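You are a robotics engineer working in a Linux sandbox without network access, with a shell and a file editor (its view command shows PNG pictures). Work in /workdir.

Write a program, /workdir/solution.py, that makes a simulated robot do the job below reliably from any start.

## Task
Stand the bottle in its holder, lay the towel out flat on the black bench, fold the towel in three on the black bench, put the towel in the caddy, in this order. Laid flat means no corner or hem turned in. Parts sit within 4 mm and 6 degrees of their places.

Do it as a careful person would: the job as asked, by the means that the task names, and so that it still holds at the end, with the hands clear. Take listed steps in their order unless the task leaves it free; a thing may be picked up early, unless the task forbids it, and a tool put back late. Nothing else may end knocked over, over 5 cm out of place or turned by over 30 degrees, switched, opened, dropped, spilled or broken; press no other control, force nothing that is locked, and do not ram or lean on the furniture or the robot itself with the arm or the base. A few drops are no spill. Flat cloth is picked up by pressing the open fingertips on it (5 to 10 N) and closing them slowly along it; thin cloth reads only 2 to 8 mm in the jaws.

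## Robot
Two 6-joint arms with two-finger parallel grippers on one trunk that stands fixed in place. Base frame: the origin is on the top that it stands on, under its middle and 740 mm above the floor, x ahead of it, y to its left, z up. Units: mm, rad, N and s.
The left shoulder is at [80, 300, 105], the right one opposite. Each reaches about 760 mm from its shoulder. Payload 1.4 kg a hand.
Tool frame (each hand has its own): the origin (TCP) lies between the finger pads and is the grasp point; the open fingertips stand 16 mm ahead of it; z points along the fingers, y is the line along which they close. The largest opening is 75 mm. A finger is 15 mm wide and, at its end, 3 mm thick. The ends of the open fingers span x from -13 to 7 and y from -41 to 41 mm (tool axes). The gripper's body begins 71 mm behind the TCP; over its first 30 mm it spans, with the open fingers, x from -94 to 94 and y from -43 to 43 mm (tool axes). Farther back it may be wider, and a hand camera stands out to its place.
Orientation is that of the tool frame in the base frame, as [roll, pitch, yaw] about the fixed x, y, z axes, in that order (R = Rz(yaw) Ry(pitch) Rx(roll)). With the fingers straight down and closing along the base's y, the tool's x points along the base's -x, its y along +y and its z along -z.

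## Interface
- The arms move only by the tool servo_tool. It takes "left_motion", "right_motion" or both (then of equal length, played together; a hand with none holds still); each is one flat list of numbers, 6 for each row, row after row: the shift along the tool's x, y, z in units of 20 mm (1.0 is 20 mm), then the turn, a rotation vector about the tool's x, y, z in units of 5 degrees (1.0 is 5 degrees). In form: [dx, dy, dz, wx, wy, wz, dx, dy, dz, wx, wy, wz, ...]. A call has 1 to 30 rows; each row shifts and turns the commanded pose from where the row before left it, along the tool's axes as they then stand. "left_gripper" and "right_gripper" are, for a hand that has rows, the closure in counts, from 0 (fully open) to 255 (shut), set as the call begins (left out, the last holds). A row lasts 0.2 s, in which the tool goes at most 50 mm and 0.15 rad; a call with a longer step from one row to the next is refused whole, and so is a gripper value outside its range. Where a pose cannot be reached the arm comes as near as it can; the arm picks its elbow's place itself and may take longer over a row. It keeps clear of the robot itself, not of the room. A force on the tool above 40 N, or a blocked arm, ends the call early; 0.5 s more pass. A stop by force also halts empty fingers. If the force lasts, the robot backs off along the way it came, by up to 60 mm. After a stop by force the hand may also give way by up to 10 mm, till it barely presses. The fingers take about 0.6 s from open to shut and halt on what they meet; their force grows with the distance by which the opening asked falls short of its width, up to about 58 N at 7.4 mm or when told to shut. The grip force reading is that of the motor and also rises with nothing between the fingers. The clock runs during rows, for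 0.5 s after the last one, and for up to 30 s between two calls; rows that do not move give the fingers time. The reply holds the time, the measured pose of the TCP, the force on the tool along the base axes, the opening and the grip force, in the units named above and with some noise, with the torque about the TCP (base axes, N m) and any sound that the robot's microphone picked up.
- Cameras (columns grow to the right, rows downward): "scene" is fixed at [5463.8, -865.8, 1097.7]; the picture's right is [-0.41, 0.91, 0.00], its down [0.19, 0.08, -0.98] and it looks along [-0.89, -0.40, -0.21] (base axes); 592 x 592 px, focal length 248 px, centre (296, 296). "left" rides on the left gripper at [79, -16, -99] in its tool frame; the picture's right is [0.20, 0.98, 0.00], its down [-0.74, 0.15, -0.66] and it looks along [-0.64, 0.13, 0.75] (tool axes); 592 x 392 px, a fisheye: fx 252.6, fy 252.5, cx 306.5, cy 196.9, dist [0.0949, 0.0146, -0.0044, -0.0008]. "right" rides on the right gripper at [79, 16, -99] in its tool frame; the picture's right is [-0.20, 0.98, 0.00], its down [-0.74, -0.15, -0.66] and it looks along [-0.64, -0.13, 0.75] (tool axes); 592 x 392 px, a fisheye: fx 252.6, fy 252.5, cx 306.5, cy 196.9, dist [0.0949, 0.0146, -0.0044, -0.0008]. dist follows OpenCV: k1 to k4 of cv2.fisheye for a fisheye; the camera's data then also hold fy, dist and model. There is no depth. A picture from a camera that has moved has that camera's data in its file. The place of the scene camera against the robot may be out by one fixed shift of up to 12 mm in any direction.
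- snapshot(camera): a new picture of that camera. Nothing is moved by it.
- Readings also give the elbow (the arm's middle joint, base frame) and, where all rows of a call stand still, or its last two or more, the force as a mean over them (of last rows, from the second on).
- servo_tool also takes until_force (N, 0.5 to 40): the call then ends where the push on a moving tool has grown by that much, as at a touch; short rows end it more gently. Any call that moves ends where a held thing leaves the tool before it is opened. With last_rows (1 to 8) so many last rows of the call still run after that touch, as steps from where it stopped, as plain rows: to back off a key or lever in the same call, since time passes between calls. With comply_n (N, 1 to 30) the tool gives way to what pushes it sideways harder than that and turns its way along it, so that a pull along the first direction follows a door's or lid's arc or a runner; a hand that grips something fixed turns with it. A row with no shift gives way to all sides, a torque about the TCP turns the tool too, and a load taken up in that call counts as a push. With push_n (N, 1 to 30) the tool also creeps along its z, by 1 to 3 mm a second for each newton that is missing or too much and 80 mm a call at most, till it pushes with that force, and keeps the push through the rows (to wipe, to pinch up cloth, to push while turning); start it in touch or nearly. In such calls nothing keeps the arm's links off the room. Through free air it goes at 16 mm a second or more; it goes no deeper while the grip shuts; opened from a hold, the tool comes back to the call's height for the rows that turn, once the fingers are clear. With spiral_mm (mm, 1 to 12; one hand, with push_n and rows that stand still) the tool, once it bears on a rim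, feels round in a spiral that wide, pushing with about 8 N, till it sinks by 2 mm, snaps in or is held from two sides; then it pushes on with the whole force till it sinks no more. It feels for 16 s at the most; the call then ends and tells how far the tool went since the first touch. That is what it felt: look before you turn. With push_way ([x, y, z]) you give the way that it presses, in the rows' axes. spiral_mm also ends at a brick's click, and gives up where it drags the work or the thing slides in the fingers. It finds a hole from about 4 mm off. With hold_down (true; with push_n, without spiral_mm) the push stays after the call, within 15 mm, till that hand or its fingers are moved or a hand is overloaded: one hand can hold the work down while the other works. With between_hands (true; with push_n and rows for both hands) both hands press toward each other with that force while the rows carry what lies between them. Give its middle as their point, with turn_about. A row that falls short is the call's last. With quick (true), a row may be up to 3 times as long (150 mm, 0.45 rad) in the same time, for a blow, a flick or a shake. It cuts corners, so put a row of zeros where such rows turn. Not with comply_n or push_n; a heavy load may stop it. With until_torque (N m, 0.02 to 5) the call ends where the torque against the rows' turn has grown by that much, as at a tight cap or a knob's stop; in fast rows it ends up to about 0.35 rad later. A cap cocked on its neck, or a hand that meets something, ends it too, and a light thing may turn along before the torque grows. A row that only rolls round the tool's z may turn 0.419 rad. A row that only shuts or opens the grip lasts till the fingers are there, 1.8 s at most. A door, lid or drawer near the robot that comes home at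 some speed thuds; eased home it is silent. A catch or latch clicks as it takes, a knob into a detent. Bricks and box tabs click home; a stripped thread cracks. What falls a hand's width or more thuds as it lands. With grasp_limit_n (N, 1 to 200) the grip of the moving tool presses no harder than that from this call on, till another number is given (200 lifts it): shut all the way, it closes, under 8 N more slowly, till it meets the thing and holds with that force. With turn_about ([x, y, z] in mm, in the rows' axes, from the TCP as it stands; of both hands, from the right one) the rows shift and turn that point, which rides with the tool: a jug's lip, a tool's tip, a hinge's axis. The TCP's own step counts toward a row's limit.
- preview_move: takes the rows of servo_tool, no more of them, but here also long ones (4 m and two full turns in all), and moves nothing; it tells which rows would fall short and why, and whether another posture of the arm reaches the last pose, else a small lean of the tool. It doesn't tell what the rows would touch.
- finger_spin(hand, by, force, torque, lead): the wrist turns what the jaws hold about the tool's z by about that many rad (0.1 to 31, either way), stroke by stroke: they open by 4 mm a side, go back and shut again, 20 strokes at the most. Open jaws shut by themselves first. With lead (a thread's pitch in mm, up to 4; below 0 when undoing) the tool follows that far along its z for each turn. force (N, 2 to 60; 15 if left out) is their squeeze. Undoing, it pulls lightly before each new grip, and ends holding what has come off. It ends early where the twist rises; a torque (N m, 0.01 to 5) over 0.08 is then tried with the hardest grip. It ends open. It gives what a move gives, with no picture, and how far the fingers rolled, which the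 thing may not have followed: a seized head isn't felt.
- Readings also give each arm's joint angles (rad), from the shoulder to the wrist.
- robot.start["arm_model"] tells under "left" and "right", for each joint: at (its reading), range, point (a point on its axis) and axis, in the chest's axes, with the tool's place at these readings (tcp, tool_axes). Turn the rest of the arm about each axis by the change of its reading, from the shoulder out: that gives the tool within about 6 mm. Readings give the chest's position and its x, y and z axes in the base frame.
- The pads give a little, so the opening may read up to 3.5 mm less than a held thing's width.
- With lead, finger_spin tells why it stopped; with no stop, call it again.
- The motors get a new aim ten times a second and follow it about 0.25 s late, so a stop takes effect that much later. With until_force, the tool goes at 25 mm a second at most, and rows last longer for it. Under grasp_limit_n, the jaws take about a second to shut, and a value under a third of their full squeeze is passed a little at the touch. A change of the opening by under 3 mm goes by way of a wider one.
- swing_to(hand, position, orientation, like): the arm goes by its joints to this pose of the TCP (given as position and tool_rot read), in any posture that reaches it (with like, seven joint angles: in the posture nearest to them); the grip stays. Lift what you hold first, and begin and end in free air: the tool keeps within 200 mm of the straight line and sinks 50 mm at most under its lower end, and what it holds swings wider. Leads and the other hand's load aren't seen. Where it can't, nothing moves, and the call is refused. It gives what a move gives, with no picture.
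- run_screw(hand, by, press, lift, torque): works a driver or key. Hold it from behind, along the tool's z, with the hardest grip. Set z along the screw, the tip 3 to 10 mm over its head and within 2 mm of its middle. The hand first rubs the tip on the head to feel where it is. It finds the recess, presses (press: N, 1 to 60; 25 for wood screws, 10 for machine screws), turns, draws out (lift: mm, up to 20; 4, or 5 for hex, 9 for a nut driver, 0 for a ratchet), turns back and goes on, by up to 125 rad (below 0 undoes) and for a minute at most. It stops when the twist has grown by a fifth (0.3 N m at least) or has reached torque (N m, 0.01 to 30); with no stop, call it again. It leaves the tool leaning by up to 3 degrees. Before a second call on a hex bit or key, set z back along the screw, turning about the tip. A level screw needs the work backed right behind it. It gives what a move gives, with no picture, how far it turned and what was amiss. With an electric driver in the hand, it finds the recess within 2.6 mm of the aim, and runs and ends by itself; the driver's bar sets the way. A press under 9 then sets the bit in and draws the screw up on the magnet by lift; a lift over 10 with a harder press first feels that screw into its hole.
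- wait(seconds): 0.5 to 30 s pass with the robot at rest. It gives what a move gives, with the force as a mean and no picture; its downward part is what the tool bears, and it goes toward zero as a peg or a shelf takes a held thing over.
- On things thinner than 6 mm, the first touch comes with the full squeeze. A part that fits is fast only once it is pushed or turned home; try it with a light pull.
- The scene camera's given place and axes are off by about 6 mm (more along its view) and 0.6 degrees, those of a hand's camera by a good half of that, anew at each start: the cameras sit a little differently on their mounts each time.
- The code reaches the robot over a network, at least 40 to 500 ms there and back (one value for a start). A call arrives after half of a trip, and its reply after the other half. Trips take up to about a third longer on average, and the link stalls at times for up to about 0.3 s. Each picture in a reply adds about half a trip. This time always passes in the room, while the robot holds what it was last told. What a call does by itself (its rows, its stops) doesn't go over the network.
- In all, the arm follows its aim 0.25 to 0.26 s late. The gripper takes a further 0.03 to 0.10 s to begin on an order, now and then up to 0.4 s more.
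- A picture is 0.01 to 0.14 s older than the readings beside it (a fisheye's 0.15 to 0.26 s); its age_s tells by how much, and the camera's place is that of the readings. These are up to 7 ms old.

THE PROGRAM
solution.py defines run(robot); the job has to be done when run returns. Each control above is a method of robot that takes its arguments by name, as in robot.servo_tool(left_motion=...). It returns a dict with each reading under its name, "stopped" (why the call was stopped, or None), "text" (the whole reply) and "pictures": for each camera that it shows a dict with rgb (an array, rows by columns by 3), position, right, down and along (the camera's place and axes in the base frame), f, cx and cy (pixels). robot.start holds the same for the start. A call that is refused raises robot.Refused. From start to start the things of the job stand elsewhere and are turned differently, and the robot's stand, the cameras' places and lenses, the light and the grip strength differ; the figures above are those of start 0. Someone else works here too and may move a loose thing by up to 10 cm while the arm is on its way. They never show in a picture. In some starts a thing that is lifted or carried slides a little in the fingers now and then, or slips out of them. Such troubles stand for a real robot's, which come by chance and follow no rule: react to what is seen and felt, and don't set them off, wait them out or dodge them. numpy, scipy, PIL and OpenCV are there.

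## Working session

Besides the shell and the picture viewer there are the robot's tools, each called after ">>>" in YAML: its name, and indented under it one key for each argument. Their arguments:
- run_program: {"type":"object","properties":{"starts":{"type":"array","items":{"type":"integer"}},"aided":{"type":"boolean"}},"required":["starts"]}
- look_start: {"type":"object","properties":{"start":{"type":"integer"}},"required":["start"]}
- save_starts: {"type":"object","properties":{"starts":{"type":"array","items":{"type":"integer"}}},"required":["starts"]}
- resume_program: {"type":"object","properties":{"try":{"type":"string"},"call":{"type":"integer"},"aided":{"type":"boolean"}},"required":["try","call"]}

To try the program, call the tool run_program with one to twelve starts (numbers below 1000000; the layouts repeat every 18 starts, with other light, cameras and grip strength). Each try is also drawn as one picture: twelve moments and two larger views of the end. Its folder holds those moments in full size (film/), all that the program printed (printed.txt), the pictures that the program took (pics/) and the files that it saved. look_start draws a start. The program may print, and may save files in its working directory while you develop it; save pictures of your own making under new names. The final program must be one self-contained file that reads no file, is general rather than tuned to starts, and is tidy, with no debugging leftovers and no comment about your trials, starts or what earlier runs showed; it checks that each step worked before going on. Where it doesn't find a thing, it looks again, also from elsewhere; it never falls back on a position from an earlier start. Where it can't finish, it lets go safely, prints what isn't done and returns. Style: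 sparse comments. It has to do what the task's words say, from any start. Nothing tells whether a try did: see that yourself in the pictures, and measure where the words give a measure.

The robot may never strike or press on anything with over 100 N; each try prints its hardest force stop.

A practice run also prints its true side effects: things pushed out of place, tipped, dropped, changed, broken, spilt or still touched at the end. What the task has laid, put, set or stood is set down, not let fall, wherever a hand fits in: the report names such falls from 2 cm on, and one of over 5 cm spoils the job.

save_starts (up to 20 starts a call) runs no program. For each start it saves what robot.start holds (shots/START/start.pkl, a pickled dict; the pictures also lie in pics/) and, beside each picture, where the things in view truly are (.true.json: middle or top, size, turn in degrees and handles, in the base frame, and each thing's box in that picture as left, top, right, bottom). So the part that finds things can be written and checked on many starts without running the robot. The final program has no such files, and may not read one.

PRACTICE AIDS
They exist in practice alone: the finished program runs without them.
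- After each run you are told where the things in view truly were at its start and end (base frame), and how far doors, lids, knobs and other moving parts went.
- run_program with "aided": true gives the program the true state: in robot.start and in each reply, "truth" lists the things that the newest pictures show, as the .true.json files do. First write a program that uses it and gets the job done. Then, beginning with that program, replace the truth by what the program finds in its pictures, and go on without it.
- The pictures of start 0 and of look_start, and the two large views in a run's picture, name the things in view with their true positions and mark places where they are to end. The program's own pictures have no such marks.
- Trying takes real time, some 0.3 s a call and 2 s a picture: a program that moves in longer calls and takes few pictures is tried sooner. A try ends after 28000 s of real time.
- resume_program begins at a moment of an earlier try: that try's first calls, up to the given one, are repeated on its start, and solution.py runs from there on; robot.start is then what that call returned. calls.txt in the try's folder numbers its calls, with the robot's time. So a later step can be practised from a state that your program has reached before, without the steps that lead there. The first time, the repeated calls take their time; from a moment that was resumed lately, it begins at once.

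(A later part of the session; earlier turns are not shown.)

```bash
cd /workdir/dev; cat p1_core.py
```

```text
from collections import namedtuple

import cv2
import numpy as np
from scipy.ndimage import gaussian_filter1d, maximum_filter1d

HANDS = ("left", "right")
SIDE = {"left": 1.0, "right": -1.0}
JOINTS = [0, 1, 3, 4, 5, 6]
DEG = np.pi / 180
UP = np.array([0.0, 0.0, 1.0])
TIP = np.array([0.0, 0.0, 16.0])
OPENING = 75.0
MAST_RADIUS = 50.0
ROW = np.repeat([20.0, 5 * DEG], 3)


class Trouble(Exception):
    """A step cannot be done."""


# ---------------------------------------------------------------- geometry

def turn(vector):
    return cv2.Rodrigues(np.asarray(vector, float))[0]


def turn_of(matrix):
    return cv2.Rodrigues(matrix)[0].ravel()


def squared(matrix):
    u, _, vt = np.linalg.svd(np.asarray(matrix, float))
    return u @ vt


def norm(v):
    return np.linalg.norm(v, axis=-1)


def unit(v):
    return v / (norm(v)[..., None] + 1e-12)


def at(xy, z):
    return np.array([xy[0], xy[1], z], float)


def heading(v):
    return np.arctan2(v[1], v[0])


def way(angle):
    return np.array([np.cos(angle), np.sin(angle)])


def left_of(v):
    return np.array([-v[1], v[0]])


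def wrapped(angle, period=2 * np.pi):
    return (angle + period / 2) % period - period / 2


def facing(yaw, lean=0.0, bank=0.0):
    """Fingers down and closing across the heading yaw; lean swings their tips toward it."""
    return turn([0, 0, yaw]) @ turn([0, -lean, 0]) @ turn([bank, 0, 0]) @ np.diag([-1.0, 1.0, -1.0])


def tipped(R, toward, angle):
    """Tool axes with the fingertips swung toward a direction on the bench."""
    return turn(np.cross(at(unit(toward), 0), UP) * angle) @ R


class Arm:
    """Kinematics of one arm. A pose is (fingertip point, tool axes)."""

    SAG = np.array([0, 0.08, 0.32, 0.15, 0, 0]) * DEG
    BULK = np.array([(0, side * y, z, r) for side in (-1, 1) for y, z, r in ((40, -5, 8), (48, -55, 20), (50, -100, 35))]
                    + [(79, 0, -115, 30)])  # balls round the open hand, from the fingertips in tool axes
    STIFFNESS = np.array([80, 80, 80, 10, 10, 10]) * 1000.0

    def __init__(self, start, hand):
        model, chest = start["arm_model"][hand], np.array(start["chest position"])
        self.zero = np.array(model["at"])[JOINTS]
        self.limits = np.array(model["range"])[JOINTS]
        self.points = np.array(model["point"])[JOINTS] + chest
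        self.axes = unit(np.array(model["axis"])[JOINTS])
        self.tool = squared(np.array(model["tool_axes"]).T)
        self.tip = np.array(model["tcp"]) + chest + self.tool @ TIP
        self.base = self.points[0, :2]
        picture = start["pictures"][hand]
        lens = squared(np.array([picture[k] for k in ("right", "down", "along")]).T)
        self.mount = self.tool.T @ (picture["position"] - self.tip), self.tool.T @ lens
        self.tint = np.ones(3, np.float32)  # gains that take the colour cast out of the camera
        self.errors = np.zeros(18)  # joint offsets; the camera's shift and turn; the base's shift and turn

    def chain(self, q, as_read=False):
        base = np.zeros(6) if as_read else self.errors[12:]
        R, points, axes = turn(base[3:]), [], []
        t = base[:3] + self.points[0] - R @ self.points[0]
        for point, axis, angle in zip(self.points, self.axes, q - self.zero):
            points.append(R @ point + t)
            axes.append(R @ axis)
            R = R @ turn(axis * angle)
            t = points[-1] - R @ point
        return R @ self.tip + t, R @ self.tool, np.array(points), np.array(axes)

    def pose(self, q):
        return self.chain(q)[:2]

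    def reported(self, read):
        """The TCP and tool axes that the robot reports at these joint readings."""
        tip, R = self.chain(read, as_read=True)[:2]
        return tip - R @ TIP, R

    def camera(self, q):
        tip, R = self.pose(q)
        return tip + R @ (self.mount[0] + self.errors[6:9]), R @ turn(self.errors[9:12]) @ self.mount[1]

    def error(self, q):
        """True joint angles less the read ones: offsets, and sag under the arm's weight."""
        _, R, P, A = self.chain(q)
        centres = np.vstack([(P[1:4] + P[2:5]) / 2, P[5], P[5] + R @ [10, 0, 40]])
        weights = np.triu(np.ones((6, 5)), -1) * [12.8, 9.8, 3.9, 3.9, 6.9]
        levers = (weights @ centres - weights.sum(1)[:, None] * P) / 1000
        return self.errors[:6] + self.SAG * (levers[:, 0] * A[:, 1] - levers[:, 1] * A[:, 0])

    def pushing(self, q, force):
        """The aim for the soft joints that makes the fingertips push with this force at q."""
        tip, _, P, A = self.chain(q)
        return q + np.cross(A, tip - P) @ force / self.STIFFNESS

    def mast_gap(self, q):
        tip, R, P, _ = self.chain(q)
        hand = norm((tip + self.BULK[:, :3] @ R.T)[:, :2]) - self.BULK[:, 3]
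        links = norm(np.vstack([np.linspace(P[2], P[3], 6), P[4:]])[:, :2]) - 40
        return min(hand.min(), links.min()) - MAST_RADIUS

    def solve(self, pose, seed=None, margin=0.04):
        """True joint angles for a pose, or None."""
        if seed is None:
            bearing = heading(pose[0][:2] - self.base) * self.axes[0, 2]
            seed = np.r_[bearing, 0.4, 1.6, 0.9, 1.57, 0]
        q = np.array(seed, float)
        low, high = (self.limits + self.error(q)[:, None] + [margin, -margin]).T
        for _ in range(40):
            tip, R, P, A = self.chain(q)
            miss = np.r_[pose[0] - tip, 200 * turn_of(pose[1] @ R.T)]
            if norm(miss) < 0.1:
                return q
            J = np.vstack([np.cross(A, tip - P).T, 200 * A.T])
            step = np.linalg.solve(J.T @ J + 30 * np.eye(6), J.T @ miss)
            q, last = np.clip(q + step / max(1, abs(step).max() / 0.5), low, high), q
            if norm(q - last) < 1e-4:
                break
        return None


# ---------------------------------------------------------------- pictures

class View:
    """One picture of a hand's fisheye camera, placed by the calibrated arm."""

    # The fingers and the body in the left camera, with a margin, as (shut, open); mirrored for the right one.
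    GRIPPER = np.array([[[(304, 143), (320, 150), (315, 325), (180, 320), (205, 265), (226, 242)],
                         [(236, 132), (252, 140), (226, 325), (140, 345), (104, 268), (120, 238)]],
                        [[(298, 160), (314, 145), (330, 156), (392, 262), (412, 325), (295, 325)],
                         [(356, 175), (376, 158), (392, 168), (470, 262), (492, 322), (343, 330)]],
                        [[(172, 312), (295, 305), (312, 292), (440, 325), (440, 400), (175, 400)],
                         [(140, 335), (295, 312), (312, 290), (492, 310), (448, 400), (175, 400)]]]) - [306.5, 196.9]

    def __init__(self, picture, hand, arm, read, width):
        self.raw, self.hand, self.arm, self.read = np.asarray(picture["rgb"]), hand, arm, read
        self.focal = np.array([picture["f"], picture["fy"]])
        self.centre = np.array([picture["cx"], picture["cy"]])
        self.dist = picture["dist"]
        self.play = np.zeros(6)
        free = np.zeros(self.raw.shape[:2], np.uint8)
        cv2.circle(free, tuple(int(c) for c in self.centre), int(1.21 * self.focal[0]), 1, -1)
        self.lens = free > 0
        for shut, wide in self.GRIPPER * [SIDE[hand], 1] * self.focal / 252.6 + self.centre:
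            cv2.fillPoly(free, [(shut + (wide - shut) * width / OPENING).astype(np.int32)], 0)
        self.free = free > 0
        self.place()

    @property
    def rgb(self):
        return self.raw * self.arm.tint

    def place(self):
        self.q = self.read + self.arm.error(self.read) + self.play
        self.eye, self.axes = self.arm.camera(self.q)

    def bent(self, angle):
        k, a = self.dist, np.minimum(angle, 1.5) ** 2
        return angle * (1 + a * (k[0] + a * (k[1] + a * (k[2] + a * k[3]))))

    def pixel(self, points):
        local = (np.asarray(points, float) - self.eye) @ self.axes
        angle = np.arctan2(norm(local[..., :2]), local[..., 2])
        return self.centre + self.focal * unit(local[..., :2]) * self.bent(angle)[..., None]

    def local_ray(self, pixels):
        m = (np.asarray(pixels, float) - self.centre) / self.focal
        table = np.linspace(0, 1.5, 600)
        angle = np.interp(norm(m), self.bent(table), table)[..., None]
        return np.concatenate([unit(m) * np.sin(angle), np.cos(angle)], -1)

    def ray(self, pixels):
        return self.local_ray(pixels) @ self.axes.T

    def ground(self, pixels, z=0.0):
        ray = self.ray(pixels)
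        return self.eye + ray * ((z - self.eye[2]) / np.minimum(ray[..., 2:], -1e-3))

    def sample(self, image, points):
        uv = self.pixel(points).astype(np.float32)
        flat = uv.reshape(-1, uv.shape[-2], 2)
        out = cv2.remap(np.asarray(image, np.float32), flat, None, cv2.INTER_LINEAR)
        return out.reshape(uv.shape[:-1] + image.shape[2:])


def grid(x0, x1, y0, y1, step, z=0.0):
    X, Y = np.meshgrid(np.arange(x0, x1, step), np.arange(y0, y1, step), indexing="ij")
    return np.stack([X, Y, np.full(X.shape, z)], -1).astype(float)


def blur(image, sigma):
    return cv2.GaussianBlur(np.asarray(image, np.float32), (0, 0), sigma)


def disc(radius):
    return cv2.getStructuringElement(cv2.MORPH_ELLIPSE, (2 * radius + 1, 2 * radius + 1))


def shrunk(mask, radius):
    return cv2.erode(mask.astype(np.uint8), disc(radius)) > 0


def grown(mask, radius):
    return cv2.dilate(mask.astype(np.uint8), disc(radius)) > 0


# ---------------------------------------------------------------- self-calibration

GRAIN = grid(-160, 680, -760, 760, 2.0)


def bench_grain(view):
    """The bench's faint mottling seen from above, and where it shows."""
    smooth = blur(view.rgb, 1.2) + 4
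    level = np.log(smooth.mean(2))
    slope = np.hypot(*np.gradient(level))
    plain = view.free & (smooth.max(2) < 1.42 * smooth.min(2)) & (smooth.mean(2) < 160) & (slope < 0.022)
    near = norm(GRAIN - view.eye) ** 2 < 1000 * view.eye[2]
    mask = ((view.sample(shrunk(plain, 2), GRAIN) > 0.99) & near).astype(np.float32)
    level = view.sample(np.log(view.rgb.mean(2) + 4), GRAIN) * mask
    grain = blur(level, 1) / (blur(mask, 1) + 1e-4) - blur(level, 5) / (blur(mask, 5) + 1e-4)
    grain = np.clip(grain, -0.04, 0.04) * mask
    return grain / (np.sqrt(blur(grain ** 2, 8) / (blur(mask, 8) + 1e-3)) + 0.002), mask


def match_grain(first, second, reach, half=20):
    """Pairs of bench points at which two views show the same patch."""
    (a, mask_a), (b, mask_b) = first, second
    shared = cv2.blur(mask_a * mask_b, (2 * half, 2 * half))
    edge, pairs = half + reach, []
    for x in range(edge, a.shape[0] - edge, half):
        for y in range(edge, a.shape[1] - edge, half):
            if shared[x, y] < 0.6:
                continue
            fit = cv2.matchTemplate(b[x - edge:x + edge, y - edge:y + edge],
                                    a[x - half:x + half, y - half:y + half], cv2.TM_CCORR_NORMED)
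            _, peak, _, (j, i) = cv2.minMaxLoc(fit)
            if peak > 0.5 and 0 < i < 2 * reach and 0 < j < 2 * reach:
                sides = np.array([[fit[i - 1, j], fit[i + 1, j]], [fit[i, j - 1], fit[i, j + 1]]])
                fine = (sides[:, 1] - sides[:, 0]) / (4 * peak - 2 * sides.sum(1) + 1e-9)
                pairs.append((GRAIN[x, y], GRAIN[x, y] + at(2 * (fine + [i - reach, j - reach]), 0)))
    return np.array(pairs).reshape(-1, 2, 3)


def cross_matrix(vectors):
    return np.cross(np.eye(3), vectors[..., None, :])


class Calibration:
    """Fits the arms' errors so that all views agree on the bench's mottling."""

    SPREAD = np.repeat([1.5 * DEG, 3.0, 0.4 * DEG, 4.0, 0.5 * DEG], [6, 3, 3, 3, 3])
    PLAY = 0.15 * DEG

    def __init__(self, views):
        self.views, self.values = list(views), np.zeros(36 + 6 * len(views))
        for reach in (36, 12, 4):
            self.grains, self.links = [], []
            for i in range(len(views)):
                self.link(i, reach)
            self.agreed = self.adjust(reach, 12)

    def add(self, view):
        self.views.append(view)
        self.values = np.r_[self.values, np.zeros(6)]
        self.link(len(self.views) - 1, 8)
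        self.adjust(4, 5)

    def link(self, i, reach):
        a = self.views[i]
        self.grains.append(bench_grain(a))
        for j, b in enumerate(self.views[:min(i, 20)]):
            pairs = match_grain(self.grains[i], self.grains[j], reach)
            if len(pairs) >= 3:
                self.links.append((i, j, unit(pairs[:, 0] - a.eye) @ a.axes, unit(pairs[:, 1] - b.eye) @ b.axes))

    def motion(self, i):
        """Which values move the camera of view i, and how."""
        view = self.views[i]
        _, R, P, A = view.arm.chain(view.q)
        joints = np.vstack([np.cross(A, view.eye - P).T, A.T])
        base = np.eye(6)
        base[:3, 3:] = -cross_matrix(view.eye - P[0])
        index = np.r_[18 * HANDS.index(view.hand) + np.arange(18), 36 + 6 * i + np.arange(6)]
        return index, np.hstack([joints, np.kron(np.eye(2), R), base, joints])

    def adjust(self, reach, rounds):
        spread = np.r_[self.SPREAD, self.SPREAD, np.full(len(self.values) - 36, self.PLAY)]
        for k in range(rounds):
            motions = [self.motion(i) for i in range(len(self.views))]
            H, slope, agreed = np.diag(spread ** -2.0), self.values / spread ** 2, 0
            tolerance = max(0.7, reach * 0.5 * 0.65 ** k) / 250
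            for i, j, rays_a, rays_b in self.links:
                a, b = self.views[i], self.views[j]
                rays = rays_a @ a.axes.T
                drops = -rays * (a.eye[2] / rays[:, 2:])
                slide = np.eye(3) - (rays / rays[:, 2:])[:, :, None] * UP
                seen = a.eye + drops - b.eye
                along = unit(seen)
                across = (np.eye(3) - along[:, :, None] * along[:, None]) / norm(seen)[:, None, None]
                by_a = across @ np.concatenate([slide, -slide @ cross_matrix(drops)], 2)
                by_b = np.concatenate([-across, cross_matrix(along)], 2)
                J = np.hstack([by_a.reshape(-1, 6) @ motions[i][1], by_b.reshape(-1, 6) @ motions[j][1]])
                index = np.r_[motions[i][0], motions[j][0]]
                miss = along - rays_b @ b.axes.T
                weight = np.repeat((tolerance / (tolerance ** 2 + norm(miss) ** 2)) ** 2, 3)
                np.add.at(H, np.ix_(index, index), J.T @ (J * weight[:, None]))
                np.add.at(slope, index, J.T @ (weight * miss.ravel()))
                agreed += np.sum(norm(miss) < 1 / 250)
            self.values = self.values - np.linalg.solve(H, slope)
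            for view, (index, _) in zip(self.views, motions):
                view.arm.errors, view.play = np.split(self.values[index], [18])
                view.place()
        return agreed


# ---------------------------------------------------------------- motion

def between(a, b, t):
    return a[0] + (b[0] - a[0]) * t, turn(turn_of(b[1] @ a[1].T) * t) @ a[1]


def steps_for(a, b, pace):
    shift = (b[0] - b[1] @ TIP) - (a[0] - a[1] @ TIP)
    return max(norm(shift) / pace, norm(b[0] - a[0]) / pace, norm(turn_of(b[1] @ a[1].T)) / 0.13)


class Rig:
    """Both arms, moved and read in calibrated coordinates."""

    def __init__(self, robot):
        self.robot, self.now = robot, robot.start
        self.arms = {hand: Arm(robot.start, hand) for hand in HANDS}
        self.sent = {hand: self.read(hand) for hand in HANDS}  # joint readings last asked for
        self.adrift = set(HANDS)  # hands whose commanded pose is only roughly known
        self.laden = set()  # hands that have pinched the towel
        self.calibration = None

    def read(self, hand):
        return np.array(self.now[hand + "_joint angles"])[JOINTS]

    def joints(self, hand):
        return self.read(hand) + self.arms[hand].error(self.read(hand))

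    def aim(self, hand):
        return self.sent[hand] + self.arms[hand].error(self.sent[hand])

    def pose(self, hand):
        return self.arms[hand].pose(self.joints(hand))

    def width(self, hand):
        return self.now[hand + "_gripper_width"]

    def force(self, hand):
        return np.array(self.now[hand + "_ft_force"])

    def look(self, hand, learn=False):
        picture = self.robot.snapshot(camera=hand)["pictures"][hand]
        view = View(picture, hand, self.arms[hand], self.read(hand), self.width(hand))
        if learn:
            self.calibration.add(view)
        return view

    def send(self, rows, widths=None, **options):
        """Play rows of (shift in mm, turn in rad); tells why they stopped, if they did."""
        count = max([len(r) for r in rows.values()] + [1])
        hands = set(rows) | set(widths or ())
        for first in range(0, count, 30):
            call = dict(options)
            for hand in hands:
                block = np.zeros((min(30, count - first), 6))
                part = np.reshape(rows.get(hand, []), (-1, 6))[first:first + 30]
                block[:len(part)] = part / ROW
                call[hand + "_motion"] = block.ravel().tolist()
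                if widths and hand in widths:
                    call[hand + "_gripper"] = int(round(255 * np.clip(1 - widths[hand] / OPENING, 0, 1)))
            self.now = self.robot.servo_tool(**call)
            if self.now["stopped"] or "out of reach" in self.now["text"]:
                return self.now["stopped"] or "out of reach"
        return None

    def rows(self, hand, path):
        arm = self.arms[hand]
        poses = [arm.reported(read) for read in [self.sent[hand]] + [q - arm.error(q) for q in path]]
        return np.array([np.r_[Ra.T @ (b - a), turn_of(Ra.T @ Rb)] for (a, Ra), (b, Rb) in zip(poses, poses[1:])])

    def play(self, paths, widths=None, still=0, **options):
        """Follow lists of true joint angles."""
        rows = {}
        for hand, path in paths.items():
            rows[hand] = np.vstack([self.rows(hand, path), np.zeros((still, 6))])
            self.sent[hand] = path[-1] - self.arms[hand].error(path[-1])
        stopped = self.send(rows, widths, **options)
        if stopped:
            self.sent.update({hand: self.read(hand) for hand in paths})
            self.adrift |= set(paths)
            raise Trouble(f"a move was stopped ({stopped})")

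    def grip(self, widths, rows=4, **options):
        self.send({hand: np.zeros((rows, 6)) for hand in widths}, widths, **options)

    def clear(self, routes, slack=10):
        """Whether the hands can go through these poses, even if they miss the last ones by the slack."""
        rows = {}
        for hand, route in routes.items():
            point, R = route[-1]
            misses = [(point + at(way(k * 60 * DEG) * slack * [1, SIDE[hand]], 0), R) for k in range(6)]
            joints = [self.arms[hand].solve(pose, margin=0.01) for pose in route + misses]
            if any(q is None for q in joints):
                return False
            path = list(np.linspace(self.aim(hand), joints[0], 9)[1:]) + joints[1:]
            rows[hand + "_motion"] = (self.rows(hand, path) / ROW).ravel().tolist()
        try:
            return "every row is in reach" in self.robot.preview_move(**rows)["text"]
        except self.robot.Refused:
            return False

    def anchor(self, hands):
        """Rows are relative, so after a stop the commanded pose is set anew, in free air."""
        for hand in sorted(self.adrift & set(hands)):
            tcp, R = self.arms[hand].reported(self.read(hand))
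            rpy = [np.arctan2(R[2, 1], R[2, 2]), -np.arcsin(R[2, 0]), np.arctan2(R[1, 0], R[0, 0])]
            read = self.read(hand)
            try:
                self.now = self.robot.swing_to(hand=hand, position=tcp.tolist(), orientation=[float(a) for a in rpy],
                                               like=np.insert(read, 2, 0).tolist())
            except self.robot.Refused:
                continue
            self.sent[hand] = read
            self.adrift.discard(hand)

    def arcs(self, goals, pace=42):
        count = 1
        for hand, goal in goals.items():
            poses = [self.arms[hand].pose(q) for q in np.linspace(self.aim(hand), goal, 13)]
            count = max(count, int(12 * max(steps_for(a, b, pace) for a, b in zip(poses, poses[1:]))) + 1)
        return {hand: list(np.linspace(self.aim(hand), goal, count + 1)[1:]) for hand, goal in goals.items()}

    def swing(self, goals, widths=None, pace=42, still=0):
        """Go to true joint angles through free air, straight in joint space."""
        self.anchor(goals)
        if widths or any(abs(goal - self.aim(hand)).max() > 1e-3 for hand, goal in goals.items()):
            self.play(self.arcs(goals, pace), widths, still)

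    def plan(self, routes, pace=30, starts=None):
        """Joint paths along straight lines through each hand's poses, or None if out of reach."""
        starts = starts or {hand: self.aim(hand) for hand in routes}
        chains = {hand: [self.arms[hand].pose(starts[hand])] + list(route) for hand, route in routes.items()}
        paths = {hand: [starts[hand]] for hand in routes}
        for k in range(len(next(iter(routes.values())))):
            count = int(max(steps_for(c[k], c[k + 1], pace) for c in chains.values())) + 1
            for hand, chain in chains.items():
                for t in np.arange(1, count + 1) / count:
                    q = self.arms[hand].solve(between(chain[k], chain[k + 1], t), paths[hand][-1], 0.0)
                    if q is None:
                        return None
                    paths[hand].append(q)
        return {hand: path[1:] for hand, path in paths.items()}

    def lag(self, hand):
        """How far friction and load keep the joints behind their aim."""
        return np.clip(self.aim(hand) - self.joints(hand), -2 * DEG, 2 * DEG)

    def move(self, routes, pace=30, widths=None, still=0, exact=False, **options):
        """Follow straight lines; an exact move makes up for the present lag."""
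        lags = {hand: self.lag(hand) * exact for hand in routes}
        paths = self.plan(routes, pace, {hand: self.aim(hand) - lags[hand] for hand in routes})
        if paths is None:
            raise Trouble("a place is out of reach")
        self.play({hand: [q + lags[hand] for q in path] for hand, path in paths.items()}, widths, still, **options)

    def settle(self, poses, within=2.0):
        for _ in range(3):
            off = {hand: [pose] for hand, pose in poses.items() if norm(self.pose(hand)[0] - pose[0]) > within}
            if off:
                self.move(off, 15, still=1, exact=True)


OVER_MIDDLE = np.array([0.2, -0.2, 1.27, 1.43, 1.05, 1.62])
OVER_SIDE = np.array([-0.45, -0.15, 1.15, 1.43, 1.97, -1.95])
OVERVIEW = np.array([-0.35, -0.3, 1.35, 1.43, 1.1, 1.95])
PARKED = np.array([0.1, -0.1, 1.45, 1.25, 1.57, 0.0])
ASIDE = np.array([-0.6, -0.1, 1.45, 1.25, 1.57, 0.0])
TOUR = [OVER_MIDDLE, np.array([-0.63, -0.72, 2.46, 1.33, 0.28, 1.17]), np.array([-0.01, 0.44, 1.46, 1.2, 0.17, 0.5]),
        np.array([0.9, -0.37, 1.85, 1.25, 1.61, -1.48]), OVER_SIDE]


def balance(rig):
    for hand, arm in rig.arms.items():
        bench = [view.sample(view.raw, GRAIN)[mask > 0][::20]
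                 for view, (_, mask) in zip(rig.calibration.views, rig.calibration.grains) if view.hand == hand]
        colours = np.vstack(bench) + 1
        arm.tint = np.median(colours.mean(1, keepdims=True) / colours, 0)


def survey(rig):
    """Look from several postures, calibrate, and return the views."""
    rig.swing({hand: PARKED for hand in HANDS})
    views = []
    for goals in list(zip(TOUR, TOUR[::-1])) + [(OVERVIEW, OVERVIEW)]:
        rig.swing(dict(zip(HANDS, goals)), still=2)
        views += [rig.look(hand) for hand in HANDS]
    rig.swing({hand: PARKED for hand in HANDS})
    rig.calibration = Calibration(views)
    if rig.calibration.agreed < 60:
        raise Trouble("the cameras could not be calibrated on the bench")
    balance(rig)
    return views
```

```bash
cd /workdir/dev; cat p2_sight.py p2_towel.py
```

```text
# ---------------------------------------------------------------- finding the hard things

BOTTLE_RADIUS, CAP_HEIGHT = 21.0, 99.0
RIM, FLOOR, HOLDER_INNER, HOLDER_OUTER = 42.0, 4.0, 23.0, 27.0
CADDY_HALF, HOLDER_PLACE, DIVIDER, BAY = np.array([173.5, 108.5]), np.array([40.0, 80.0]), 48.0, -30.0


def channels(rgb):
    return np.moveaxis(np.asarray(rgb, np.float32), -1, 0)


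def blueness(rgb):
    r, g, b = channels(rgb)
    return (b - r) / (b + 25)


def orangeness(rgb):
    r, g, b = channels(rgb)
    return np.minimum(r - b, 2.6 * np.minimum(g - b, r - g)) / (r + 20)


def redness(rgb):
    r, g, b = channels(rgb)
    return (r - np.maximum(g, b) - 0.5 * abs(g - b)) / (r + 15)


def red_in_fingers(view):
    tip, R = view.arm.pose(view.q)
    round_tip = tip + grid(-12, 13, -12, 13, 3.0, 6.0) @ R.T
    return np.mean(redness(view.sample(view.rgb, round_tip)) > 0.36) > 0.3


def blobs(mask, least):
    """The (column, row) pixels of each connected patch."""
    count, labels, stats, _ = cv2.connectedComponentsWithStats(mask.astype(np.uint8))
    return [np.argwhere(labels == k)[:, ::-1] for k in range(1, count) if stats[k, cv2.CC_STAT_AREA] >= least]


def solid_angle(view, pixels):
    ray = view.local_ray(pixels)
    return norm(np.cross(view.local_ray(pixels + [1, 0]) - ray, view.local_ray(pixels + [0, 1]) - ray)).sum()


def on_bench(point):
    return -200 < point[0] < 700 and abs(point[1]) < 850


def best_fit(score, start, spread, rounds=12, count=300):
    """Random search that narrows down, from coarse to fine edges. Gives the values and their score."""
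    rng = np.random.default_rng(0)
    mean, scatter = np.array(start, float), np.diag(np.square(spread) + 1e-9)
    for blunt in np.geomspace(3, 0.8, rounds):
        tries = mean + rng.standard_normal((count, len(mean))) @ np.linalg.cholesky(scatter).T
        top = tries[np.argsort(score(tries, blunt))[-count // 12:]]
        mean, scatter = top.mean(0), 0.7 * np.cov(top.T) + 0.3 * scatter
    return mean, score(mean[None], 1.5)[0]


class Bottle:
    """The bottle's foot and axis, fitted to its edges in one picture."""

    # Edge points as (height, radius, angle from the side facing the camera, the way into the blue).
    RINGS = np.array([(z, r, a * DEG, into) for z, r, into in ((62.5, 21, 1), (69.3, 21, -1), (92, 11.3, 1), (0.7, 19, 0))
                      for a in range(-48, 49, 12)])
    FLANKS = np.array([(z, r, side, into) for side in (-1, 1) for r, into, heights in
                       ((21, 0, range(6, 50, 5)), (11.3, 1, range(94, 105, 2))) for z in heights])

    def __init__(self, view, foot, axis, freedom):
        """freedom: rows of (shift of the foot, change of the axis) along which the guess may be out."""
        self.view, self.guess, self.freedom = view, np.r_[foot, axis], np.array(freedom, float)
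        smooth = blur(view.rgb, 0.7)
        self.image = np.dstack([np.log(smooth + 8), np.clip(blueness(smooth), 0.1, 0.5) / 0.4])
        values, self.strength = best_fit(self.score, np.zeros(len(freedom)), np.ones(len(freedom)))
        pose = self.guess + values @ self.freedom
        self.foot, self.axis = pose[:3], unit(pose[3:])

    def edges(self, poses, blunt):
        foot, axis = poses[:, None, :3], unit(poses[:, None, 3:])
        side = np.cross(axis, self.view.eye - foot)
        front, graze = np.cross(unit(side), axis), np.arccos(np.minimum(self.FLANKS[:, 1] / norm(side), 1))
        spec = np.vstack([self.RINGS, self.FLANKS])
        angle = np.hstack([np.tile(self.RINGS[:, 2], (len(poses), 1)), self.FLANKS[:, 2] * graze])[..., None]
        out = front * np.cos(angle) + unit(side) * np.sin(angle)
        points = foot + axis * spec[:, :1] + out * spec[:, 1:2]
        ring = (np.arange(len(spec)) < len(self.RINGS))[:, None]
        inward = np.where(ring, axis * np.where(spec[:, 3:] < 0, -1, 1), -out) * blunt
        return points + inward, points - inward, spec[:, 3] != 0

    def score(self, values, blunt):
        inside, outside, blue = self.edges(self.guess + values @ self.freedom, blunt)
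        step = self.view.sample(self.image, inside) - self.view.sample(self.image, outside)
        fits = np.where(blue, step[..., 3], 0.7 * np.tanh(norm(step[..., :3]) * 1.5))
        return fits.mean(1) - 0.002 * np.sum(values ** 2, 1)


def caps(view):
    """Rays to blue patches that could be the bottle's cap, with their distance judged by size."""
    mask = (blueness(blur(view.rgb, 0.7)) > 0.4) & view.lens
    found = []
    for pixels in blobs(grown(shrunk(mask, 1), 1), 25):
        spread = np.linalg.eigvalsh(np.cov(pixels.T))
        if spread[1] < 4 * spread[0] and len(pixels) > 0.85 * 4 * np.pi * np.sqrt(spread.prod()):
            found.append((unit(view.ray(pixels).mean(0)), np.sqrt(420 / solid_angle(view, pixels))))
    return found


def cap_at(view, ray, distance, height):
    """The point of the ray that suits both the cap's size and its height, or None."""
    gains = np.array([ray[2] / 4, 8 / distance])
    aims = np.array([(height - view.eye[2]) / 4, 8])
    reach = gains @ aims / (gains @ gains)
    cap = view.eye + ray * reach
    return cap if on_bench(cap) and norm(gains * reach - aims) < 3 else None


def standing_bottle(view, floor=0.0, expected=None):
    places = [cap_at(view, ray, distance, floor + CAP_HEIGHT) for ray, distance in caps(view)] + [expected]
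    found = [Bottle(view, at(p, floor), UP, np.eye(6)[:3] * [[5], [5], [1]]) for p in places if p is not None]
    least = 0.19 if expected is None else 0.33
    return max((b for b in found if b.strength > least), key=lambda b: b.strength, default=None)


def consensus(sightings, within):
    """The weighted middle of the largest cluster of (place, weight), or None."""
    if not sightings:
        return None
    places, weights = (np.array(column) for column in zip(*sightings))
    close = norm(places[:, None] - places) < within
    best = close[np.argmax(close.sum(1) + weights / weights.sum())]
    return np.average(places[best], 0, weights[best])


def trust(view, point):
    sight = point - view.eye
    return (sight[2] / (sight @ sight)) ** 2


def holder_in(view):
    """The middle of the holder's rim in one picture, or None."""
    smooth = blur(view.rgb, 0.6)
    orange = np.clip((orangeness(smooth) - 0.15) / 0.45, 0, 1)
    angles = np.arange(0, 360, 8) * DEG
    out = np.stack([np.cos(angles), np.sin(angles), 0 * angles], -1)

    def score(centres, blunt):
        beyond = unit(centres[0, :2] - view.eye[:2]) @ out[:, :2].T
        ways = np.vstack([out[beyond > -0.3], -out[beyond < -0.2]])
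        edge = centres[:, None] + np.vstack([out[beyond > -0.3] * HOLDER_OUTER, out[beyond < -0.2] * HOLDER_INNER])
        step = view.sample(orange, edge - ways * blunt) - view.sample(orange, edge + ways * blunt)
        return step.mean(1) - 0.002 * (centres[:, 2] - RIM) ** 2

    found = [(None, 0.25)]
    for pixels in blobs(grown((orange > 0.7) & view.lens, 1), 40):
        points = view.ground(pixels, RIM)[:, :2]
        ahead = unit(points.mean(0) - view.eye[:2])
        across = np.array([-ahead[1], ahead[0]])
        middle = ahead * (np.max(points @ ahead) - HOLDER_OUTER) + across * np.mean(points @ across)
        if on_bench(middle) and 40 < np.ptp(points @ across) < 75:
            found.append(best_fit(score, at(middle, RIM), [5, 5, 1.5]))
    return max(found, key=lambda fit: fit[1])[0]


def find_bottle(views):
    bottles = [bottle for bottle in map(standing_bottle, views) if bottle]
    return consensus([(b.foot[:2], trust(b.view, b.foot)) for b in bottles], 20)


def find_holder(views):
    rims = [(holder_in(view), view) for view in views]
    return consensus([(rim[:2], trust(view, rim)) for rim, view in rims if rim is not None], 15)


def towel_points(views):
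    plane = grid(-60, 640, -420, 421, 4.0, 8.0)
    seen = sum(view.sample(view.free, plane) for view in views)
    red = sum(view.sample(view.free & (redness(view.rgb) > 0.33), plane) for view in views)
    return plane[red > 0.5 * seen + 0.1][:, :2]


class Caddy:
    """The caddy's pose, from the bright top edges of its walls."""

    def __init__(self, views, holder):
        plane = grid(holder[0] - 330, holder[0] + 330, holder[1] - 330, holder[1] + 330, 1.0, RIM - 2)
        ridges, weights = np.zeros(plane.shape[:2]), np.zeros(plane.shape[:2])
        for view in views:
            level = np.log(view.sample(view.rgb.mean(2), plane) + 10)
            seen = shrunk(view.sample(view.free, plane) > 0.99, 5)
            ridges += np.clip(blur(level, 1.5) - blur(level, 5), -0.1, 0.1) * seen
            weights += seen
        ridges = (ridges / np.maximum(weights, 1)).astype(np.float32)
        t = np.linspace(-1, 1, 60)[:, None]
        walls = np.vstack([t * [CADDY_HALF[0], 0] + [0, y] for y in (-CADDY_HALF[1], DIVIDER, CADDY_HALF[1])]
                          + [t * [0, CADDY_HALF[1]] + [x, 0] for x in (-CADDY_HALF[0], CADDY_HALF[0])])

        def best(yaws, shifts):
            fits = []
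            for yaw in yaws:
                R = turn(UP * yaw)[:2, :2]
                cells = (walls - HOLDER_PLACE) @ R.T + shifts[:, None] + 330
                scores = cv2.remap(ridges, cells[..., ::-1].astype(np.float32), None, cv2.INTER_LINEAR).mean(1)
                fits.append((scores.max(), yaw, holder + shifts[scores.argmax()] - R @ HOLDER_PLACE))
            return max(fits, key=lambda fit: fit[0])

        yaw = best(np.arange(0, 360, 1.5) * DEG, grid(-9, 10, -9, 10, 3)[..., :2].reshape(-1, 2))[1]
        self.strength, self.yaw, self.centre = best(yaw + np.arange(-2, 2.1, 0.25) * DEG,
                                                    grid(-10, 11, -10, 11, 1)[..., :2].reshape(-1, 2))
        self.views, self.holder = views, holder
        self.bay = self.centre + BAY * way(self.yaw + np.pi / 2)


def bench_front(views):
    """How far ahead the black bench reaches."""
    strip = grid(250, 760, -220, 220, 2.0)
    off, seen = np.zeros(len(strip)), np.zeros(len(strip))
    for view in views:
        colours = view.sample(view.rgb, strip)
        shown = (view.sample(view.free, strip) > 0.99) & (redness(colours) < 0.25)
        if shown[:60].sum() > 500:
            level = np.median(colours[:60][shown[:60]].mean(1))
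            off += np.sum(shown & (colours.mean(2) > 1.45 * level), 1)
            seen += shown.sum(1)
    beyond = np.convolve(off > 0.6 * seen, np.ones(7), "same") >= 4
    return strip[np.argmax(beyond) if beyond.any() else -1, 0, 0]


# ---------------------------------------------------------------- seeing the towel

TOWEL = 297.0
PLANE = grid(-80, 680, -480, 480, 1.0, 1.5)
Gap = namedtuple("Gap", "depth edge inward")  # how far the cloth falls short of a point, where it ends, the way there


def cells(points):
    return tuple(np.clip(np.round(points[..., :2] - PLANE[0, 0, :2]).astype(int), 0, np.array(PLANE.shape[:2]) - 1).T)


class Towel:
    """The towel's outline on the bench, anticlockwise in steps of 1 mm; each part from its sharpest view."""

    def __init__(self, views):
        total, weights = 0, 0
        for view in views:
            smooth = blur(view.rgb, 0.6)
            red = redness(smooth) * view.lens
            shade = np.log(smooth[..., 0] + 5)
            shade -= np.median(shade[red > 0.36]) if np.any(red > 0.36) else 0
            trusted = np.clip(cv2.distanceTransform(np.pad(view.free, 1).astype(np.uint8), cv2.DIST_L2, 3)[1:-1, 1:-1] / 12, 0, 1)
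            layers = view.sample(np.dstack([red, shade, trusted]), PLANE)
            weight = (layers[..., 2] + 1e-4) * (400 * view.eye[2] / np.sum((PLANE - view.eye) ** 2, 2)) ** 6
            total, weights = total + layers * weight[..., None], weights + weight
        red, shade, trusted = np.moveaxis(total / weights[..., None], 2, 0)
        self.views, self.seen, self.mask = views, trusted > 0.05, red > 0.36
        contours = cv2.findContours(self.mask.astype(np.uint8), cv2.RETR_EXTERNAL, cv2.CHAIN_APPROX_NONE)[0]
        contour = max(contours, key=cv2.contourArea, default=None)
        self.area = 0 if contour is None else cv2.contourArea(contour) / TOWEL ** 2
        self.found = self.area > 0.03
        if self.found:
            self.mask = cv2.drawContours(np.zeros(self.mask.shape, np.uint8), [contour], 0, 1, -1) > 0
            self.centre = PLANE[self.mask][:, :2].mean(0)
            points = gaussian_filter1d(PLANE[contour[:, 0, 1], contour[:, 0, 0], :2], 2, 0, mode="wrap")
            run = np.r_[0, np.cumsum(norm(np.diff(points, axis=0)))]
            self.outline = np.stack([np.interp(np.arange(0, run[-1]), run, c) for c in points.T], 1)
            self.inside = shrunk(self.mask, 5)
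            self.creases = np.hypot(*np.gradient(blur(shade, 1.5))) * self.inside
            self.rough = blur(self.creases, 25) / (blur(self.inside, 25) + 1e-3)
            self.hidden = ~self.seen[cells(self.outline)]

    def whole(self):
        return self.found and self.area > 0.1 and not self.hidden.any()

    def corners(self):
        """Jutting points as (quality, index, outward direction), best first."""
        def arms(step):
            return [unit(np.roll(self.outline, k, 0) - self.outline) for k in (step, -step)]

        doubt = 0
        for step, ideal, leeway in ((10, 105, 25), (22, 95, 22), (40, 92, 35)):
            back, on = arms(step)
            angle = np.arctan2(on[:, 0] * back[:, 1] - on[:, 1] * back[:, 0], np.sum(on * back, 1)) % (2 * np.pi)
            doubt = doubt + ((angle / DEG - ideal) / leeway) ** 2
        outward = -unit(sum(arms(22)))
        rough = self.rough[cells(self.outline - outward * 18)]
        sharp = np.where(self.hidden, 0, 1 / (1 + doubt))
        peaks = np.flatnonzero((sharp == maximum_filter1d(sharp, 41, mode="wrap")) & (sharp > 0.06))
        quality = np.sqrt(sharp) / (1 + (rough / 0.008) ** 2)
        return sorted([(quality[i], i, outward[i]) for i in peaks], key=lambda corner: -corner[0])

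    def hems(self):
        """Pairs of corners that may be the ends of one hem, as (quality, corner, next corner), best first."""
        corners, pairs = self.corners(), []
        smoother = self.centre - np.average(PLANE[self.mask][:, :2], 0, self.creases[self.mask] + 1e-3)
        smoother /= max(norm(smoother), 12)
        for a in corners:
            for b in corners:
                length = (b[1] - a[1]) % len(self.outline)
                span = self.outline[b[1]] - self.outline[a[1]]
                if norm(span) > 80 and length < 1.25 * TOWEL and length < len(self.outline) / 2:
                    square = (0.5 - 0.5 * min(unit(span) @ a[2] + 0.4, 1)) * (0.5 + 0.5 * max(unit(span) @ b[2] - 0.4, -1))
                    facing_out = unit(span)[::-1] * [1, -1] @ smoother
                    pairs.append((np.sqrt(a[0] * b[0]) * min(1, square / 0.3) * np.exp(1.2 * facing_out), a, b))
        return sorted(pairs, key=lambda pair: -pair[0])

    def tip_near(self, place, outward, within=35):
        """The outline's farthest point this way round a place, or None if it is no corner."""
        near = np.flatnonzero(norm(self.outline - place) < within) if self.found else []
        if len(near):
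            reach = self.outline[near] @ outward
            top = near[reach > reach.max() - 1.5]
            tip = self.outline[top].mean(0)
            if norm(tip - place) < within - 6 and not self.hidden[top].all():
                return tip
        return None


class Sheet:
    """The rectangle of this depth, a little skewed if need be, that fits the towel's smooth edges."""

    def __init__(self, towel, depth=TOWEL):
        self.towel, self.half, points = towel, np.array([depth, TOWEL]) / 2, towel.outline[::3]

        def outside(poses):
            (x, y), yaw, skew = np.moveaxis(points - poses[:, None, :2], 2, 0), poses[:, 2:3], poses[:, 3:]
            return np.maximum(abs(x * np.cos(yaw) + y * np.sin(yaw)) - self.half[0],
                              abs(y * np.cos(yaw + skew) - x * np.sin(yaw + skew)) - self.half[1])

        def score(poses, blunt):
            out = outside(poses)
            return np.mean(sound / (1 + (out / (2.5 * blunt)) ** 2) - np.maximum(0, out - 2) / 5 - 8 * poses[:, 3:] ** 2, 1)

        steps = unit(np.roll(points, 5, 0) - points)
        sound = 1 / (1 + (towel.rough[cells(points + 15 * steps[:, ::-1] * [1, -1])] / 0.004) ** 2)
        sound /= sound.mean()
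        yaw = np.angle(np.sum((steps @ [1, 1j]) ** 4)) / 4
        smoother = unit(np.average(points, 0, sound) - points.mean(0))
        pose = max((best_fit(score, np.r_[towel.centre + shift * smoother, yaw, 0], [10, 10, 0.05, 0.03], count=150)
                    for shift in (-14, 8)), key=lambda fit: fit[1])[0]
        self.centre, self.yaw = pose[:2], pose[2]
        self.misfit = np.percentile(abs(outside(pose[None])), 95)
        self.axes = np.array([way(self.yaw + pose[3]), way(self.yaw + np.pi / 2)])
        self.corners = self.point(np.array([[-1, 1], [-1, -1], [1, -1], [1, 1]]) * self.half)  # from the near left

    def point(self, local):
        return self.centre + np.asarray(local) @ self.axes

    def local(self, point):
        return (point - self.centre) @ np.linalg.inv(self.axes)

    def side(self, k):
        """Points along the near, right, far or left side, with both of its corners."""
        return np.linspace(self.corners[k], self.corners[(k + 1) % 4], 5)

    def meeting(self, k):
        """Where the towel's two edges next to a corner would meet."""
        offsets, normals, shifts = self.towel.outline - self.corners[k], [], []
        for side in (self.corners[k - 1] - self.corners[k], self.corners[(k + 1) % 4] - self.corners[k]):
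            along, normal = offsets @ unit(side), left_of(unit(side))
            stretch = offsets[(along > 35) & (along < min(90, norm(side) - 20)) & (abs(offsets @ normal) < 25)]
            normals.append(normal)
            shifts.append(np.median(stretch @ normal) if len(stretch) else 0)
        return self.corners[k] + np.linalg.solve(normals, shifts)

    def gap(self, point):
        distance = norm(self.towel.outline - point)
        edge = self.towel.outline[distance < distance.min() * 1.03 + 0.5].mean(0)
        return Gap(0 if self.towel.mask[cells(point)] else distance.min(), edge, unit(edge - point))

    def worst(self, k):
        return max(self.gap(point).depth for point in self.side(k))

    def faults(self):
        """Where a hem or a corner stands up or is turned in, worst first."""
        found = []
        for k in range(4):
            corner, *hem = map(self.gap, self.side(k)[:-1])
            corner = corner if corner.depth > 25 else self.gap(self.meeting(k))
            found += [gap for gap in hem if gap.depth > 9] + [corner] * bool(corner.depth > 7.3)
        return sorted(found, key=lambda gap: -gap.depth)

    def tip(self, k):
        """The towel's corner nearest to the rectangle's, and its outward direction."""
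        outward = np.sign(self.local(self.corners[k])) @ self.axes / np.sqrt(2)
        reach = self.towel.outline @ outward
        return self.towel.outline[reach > reach.max() - 1.5].mean(0), outward
```

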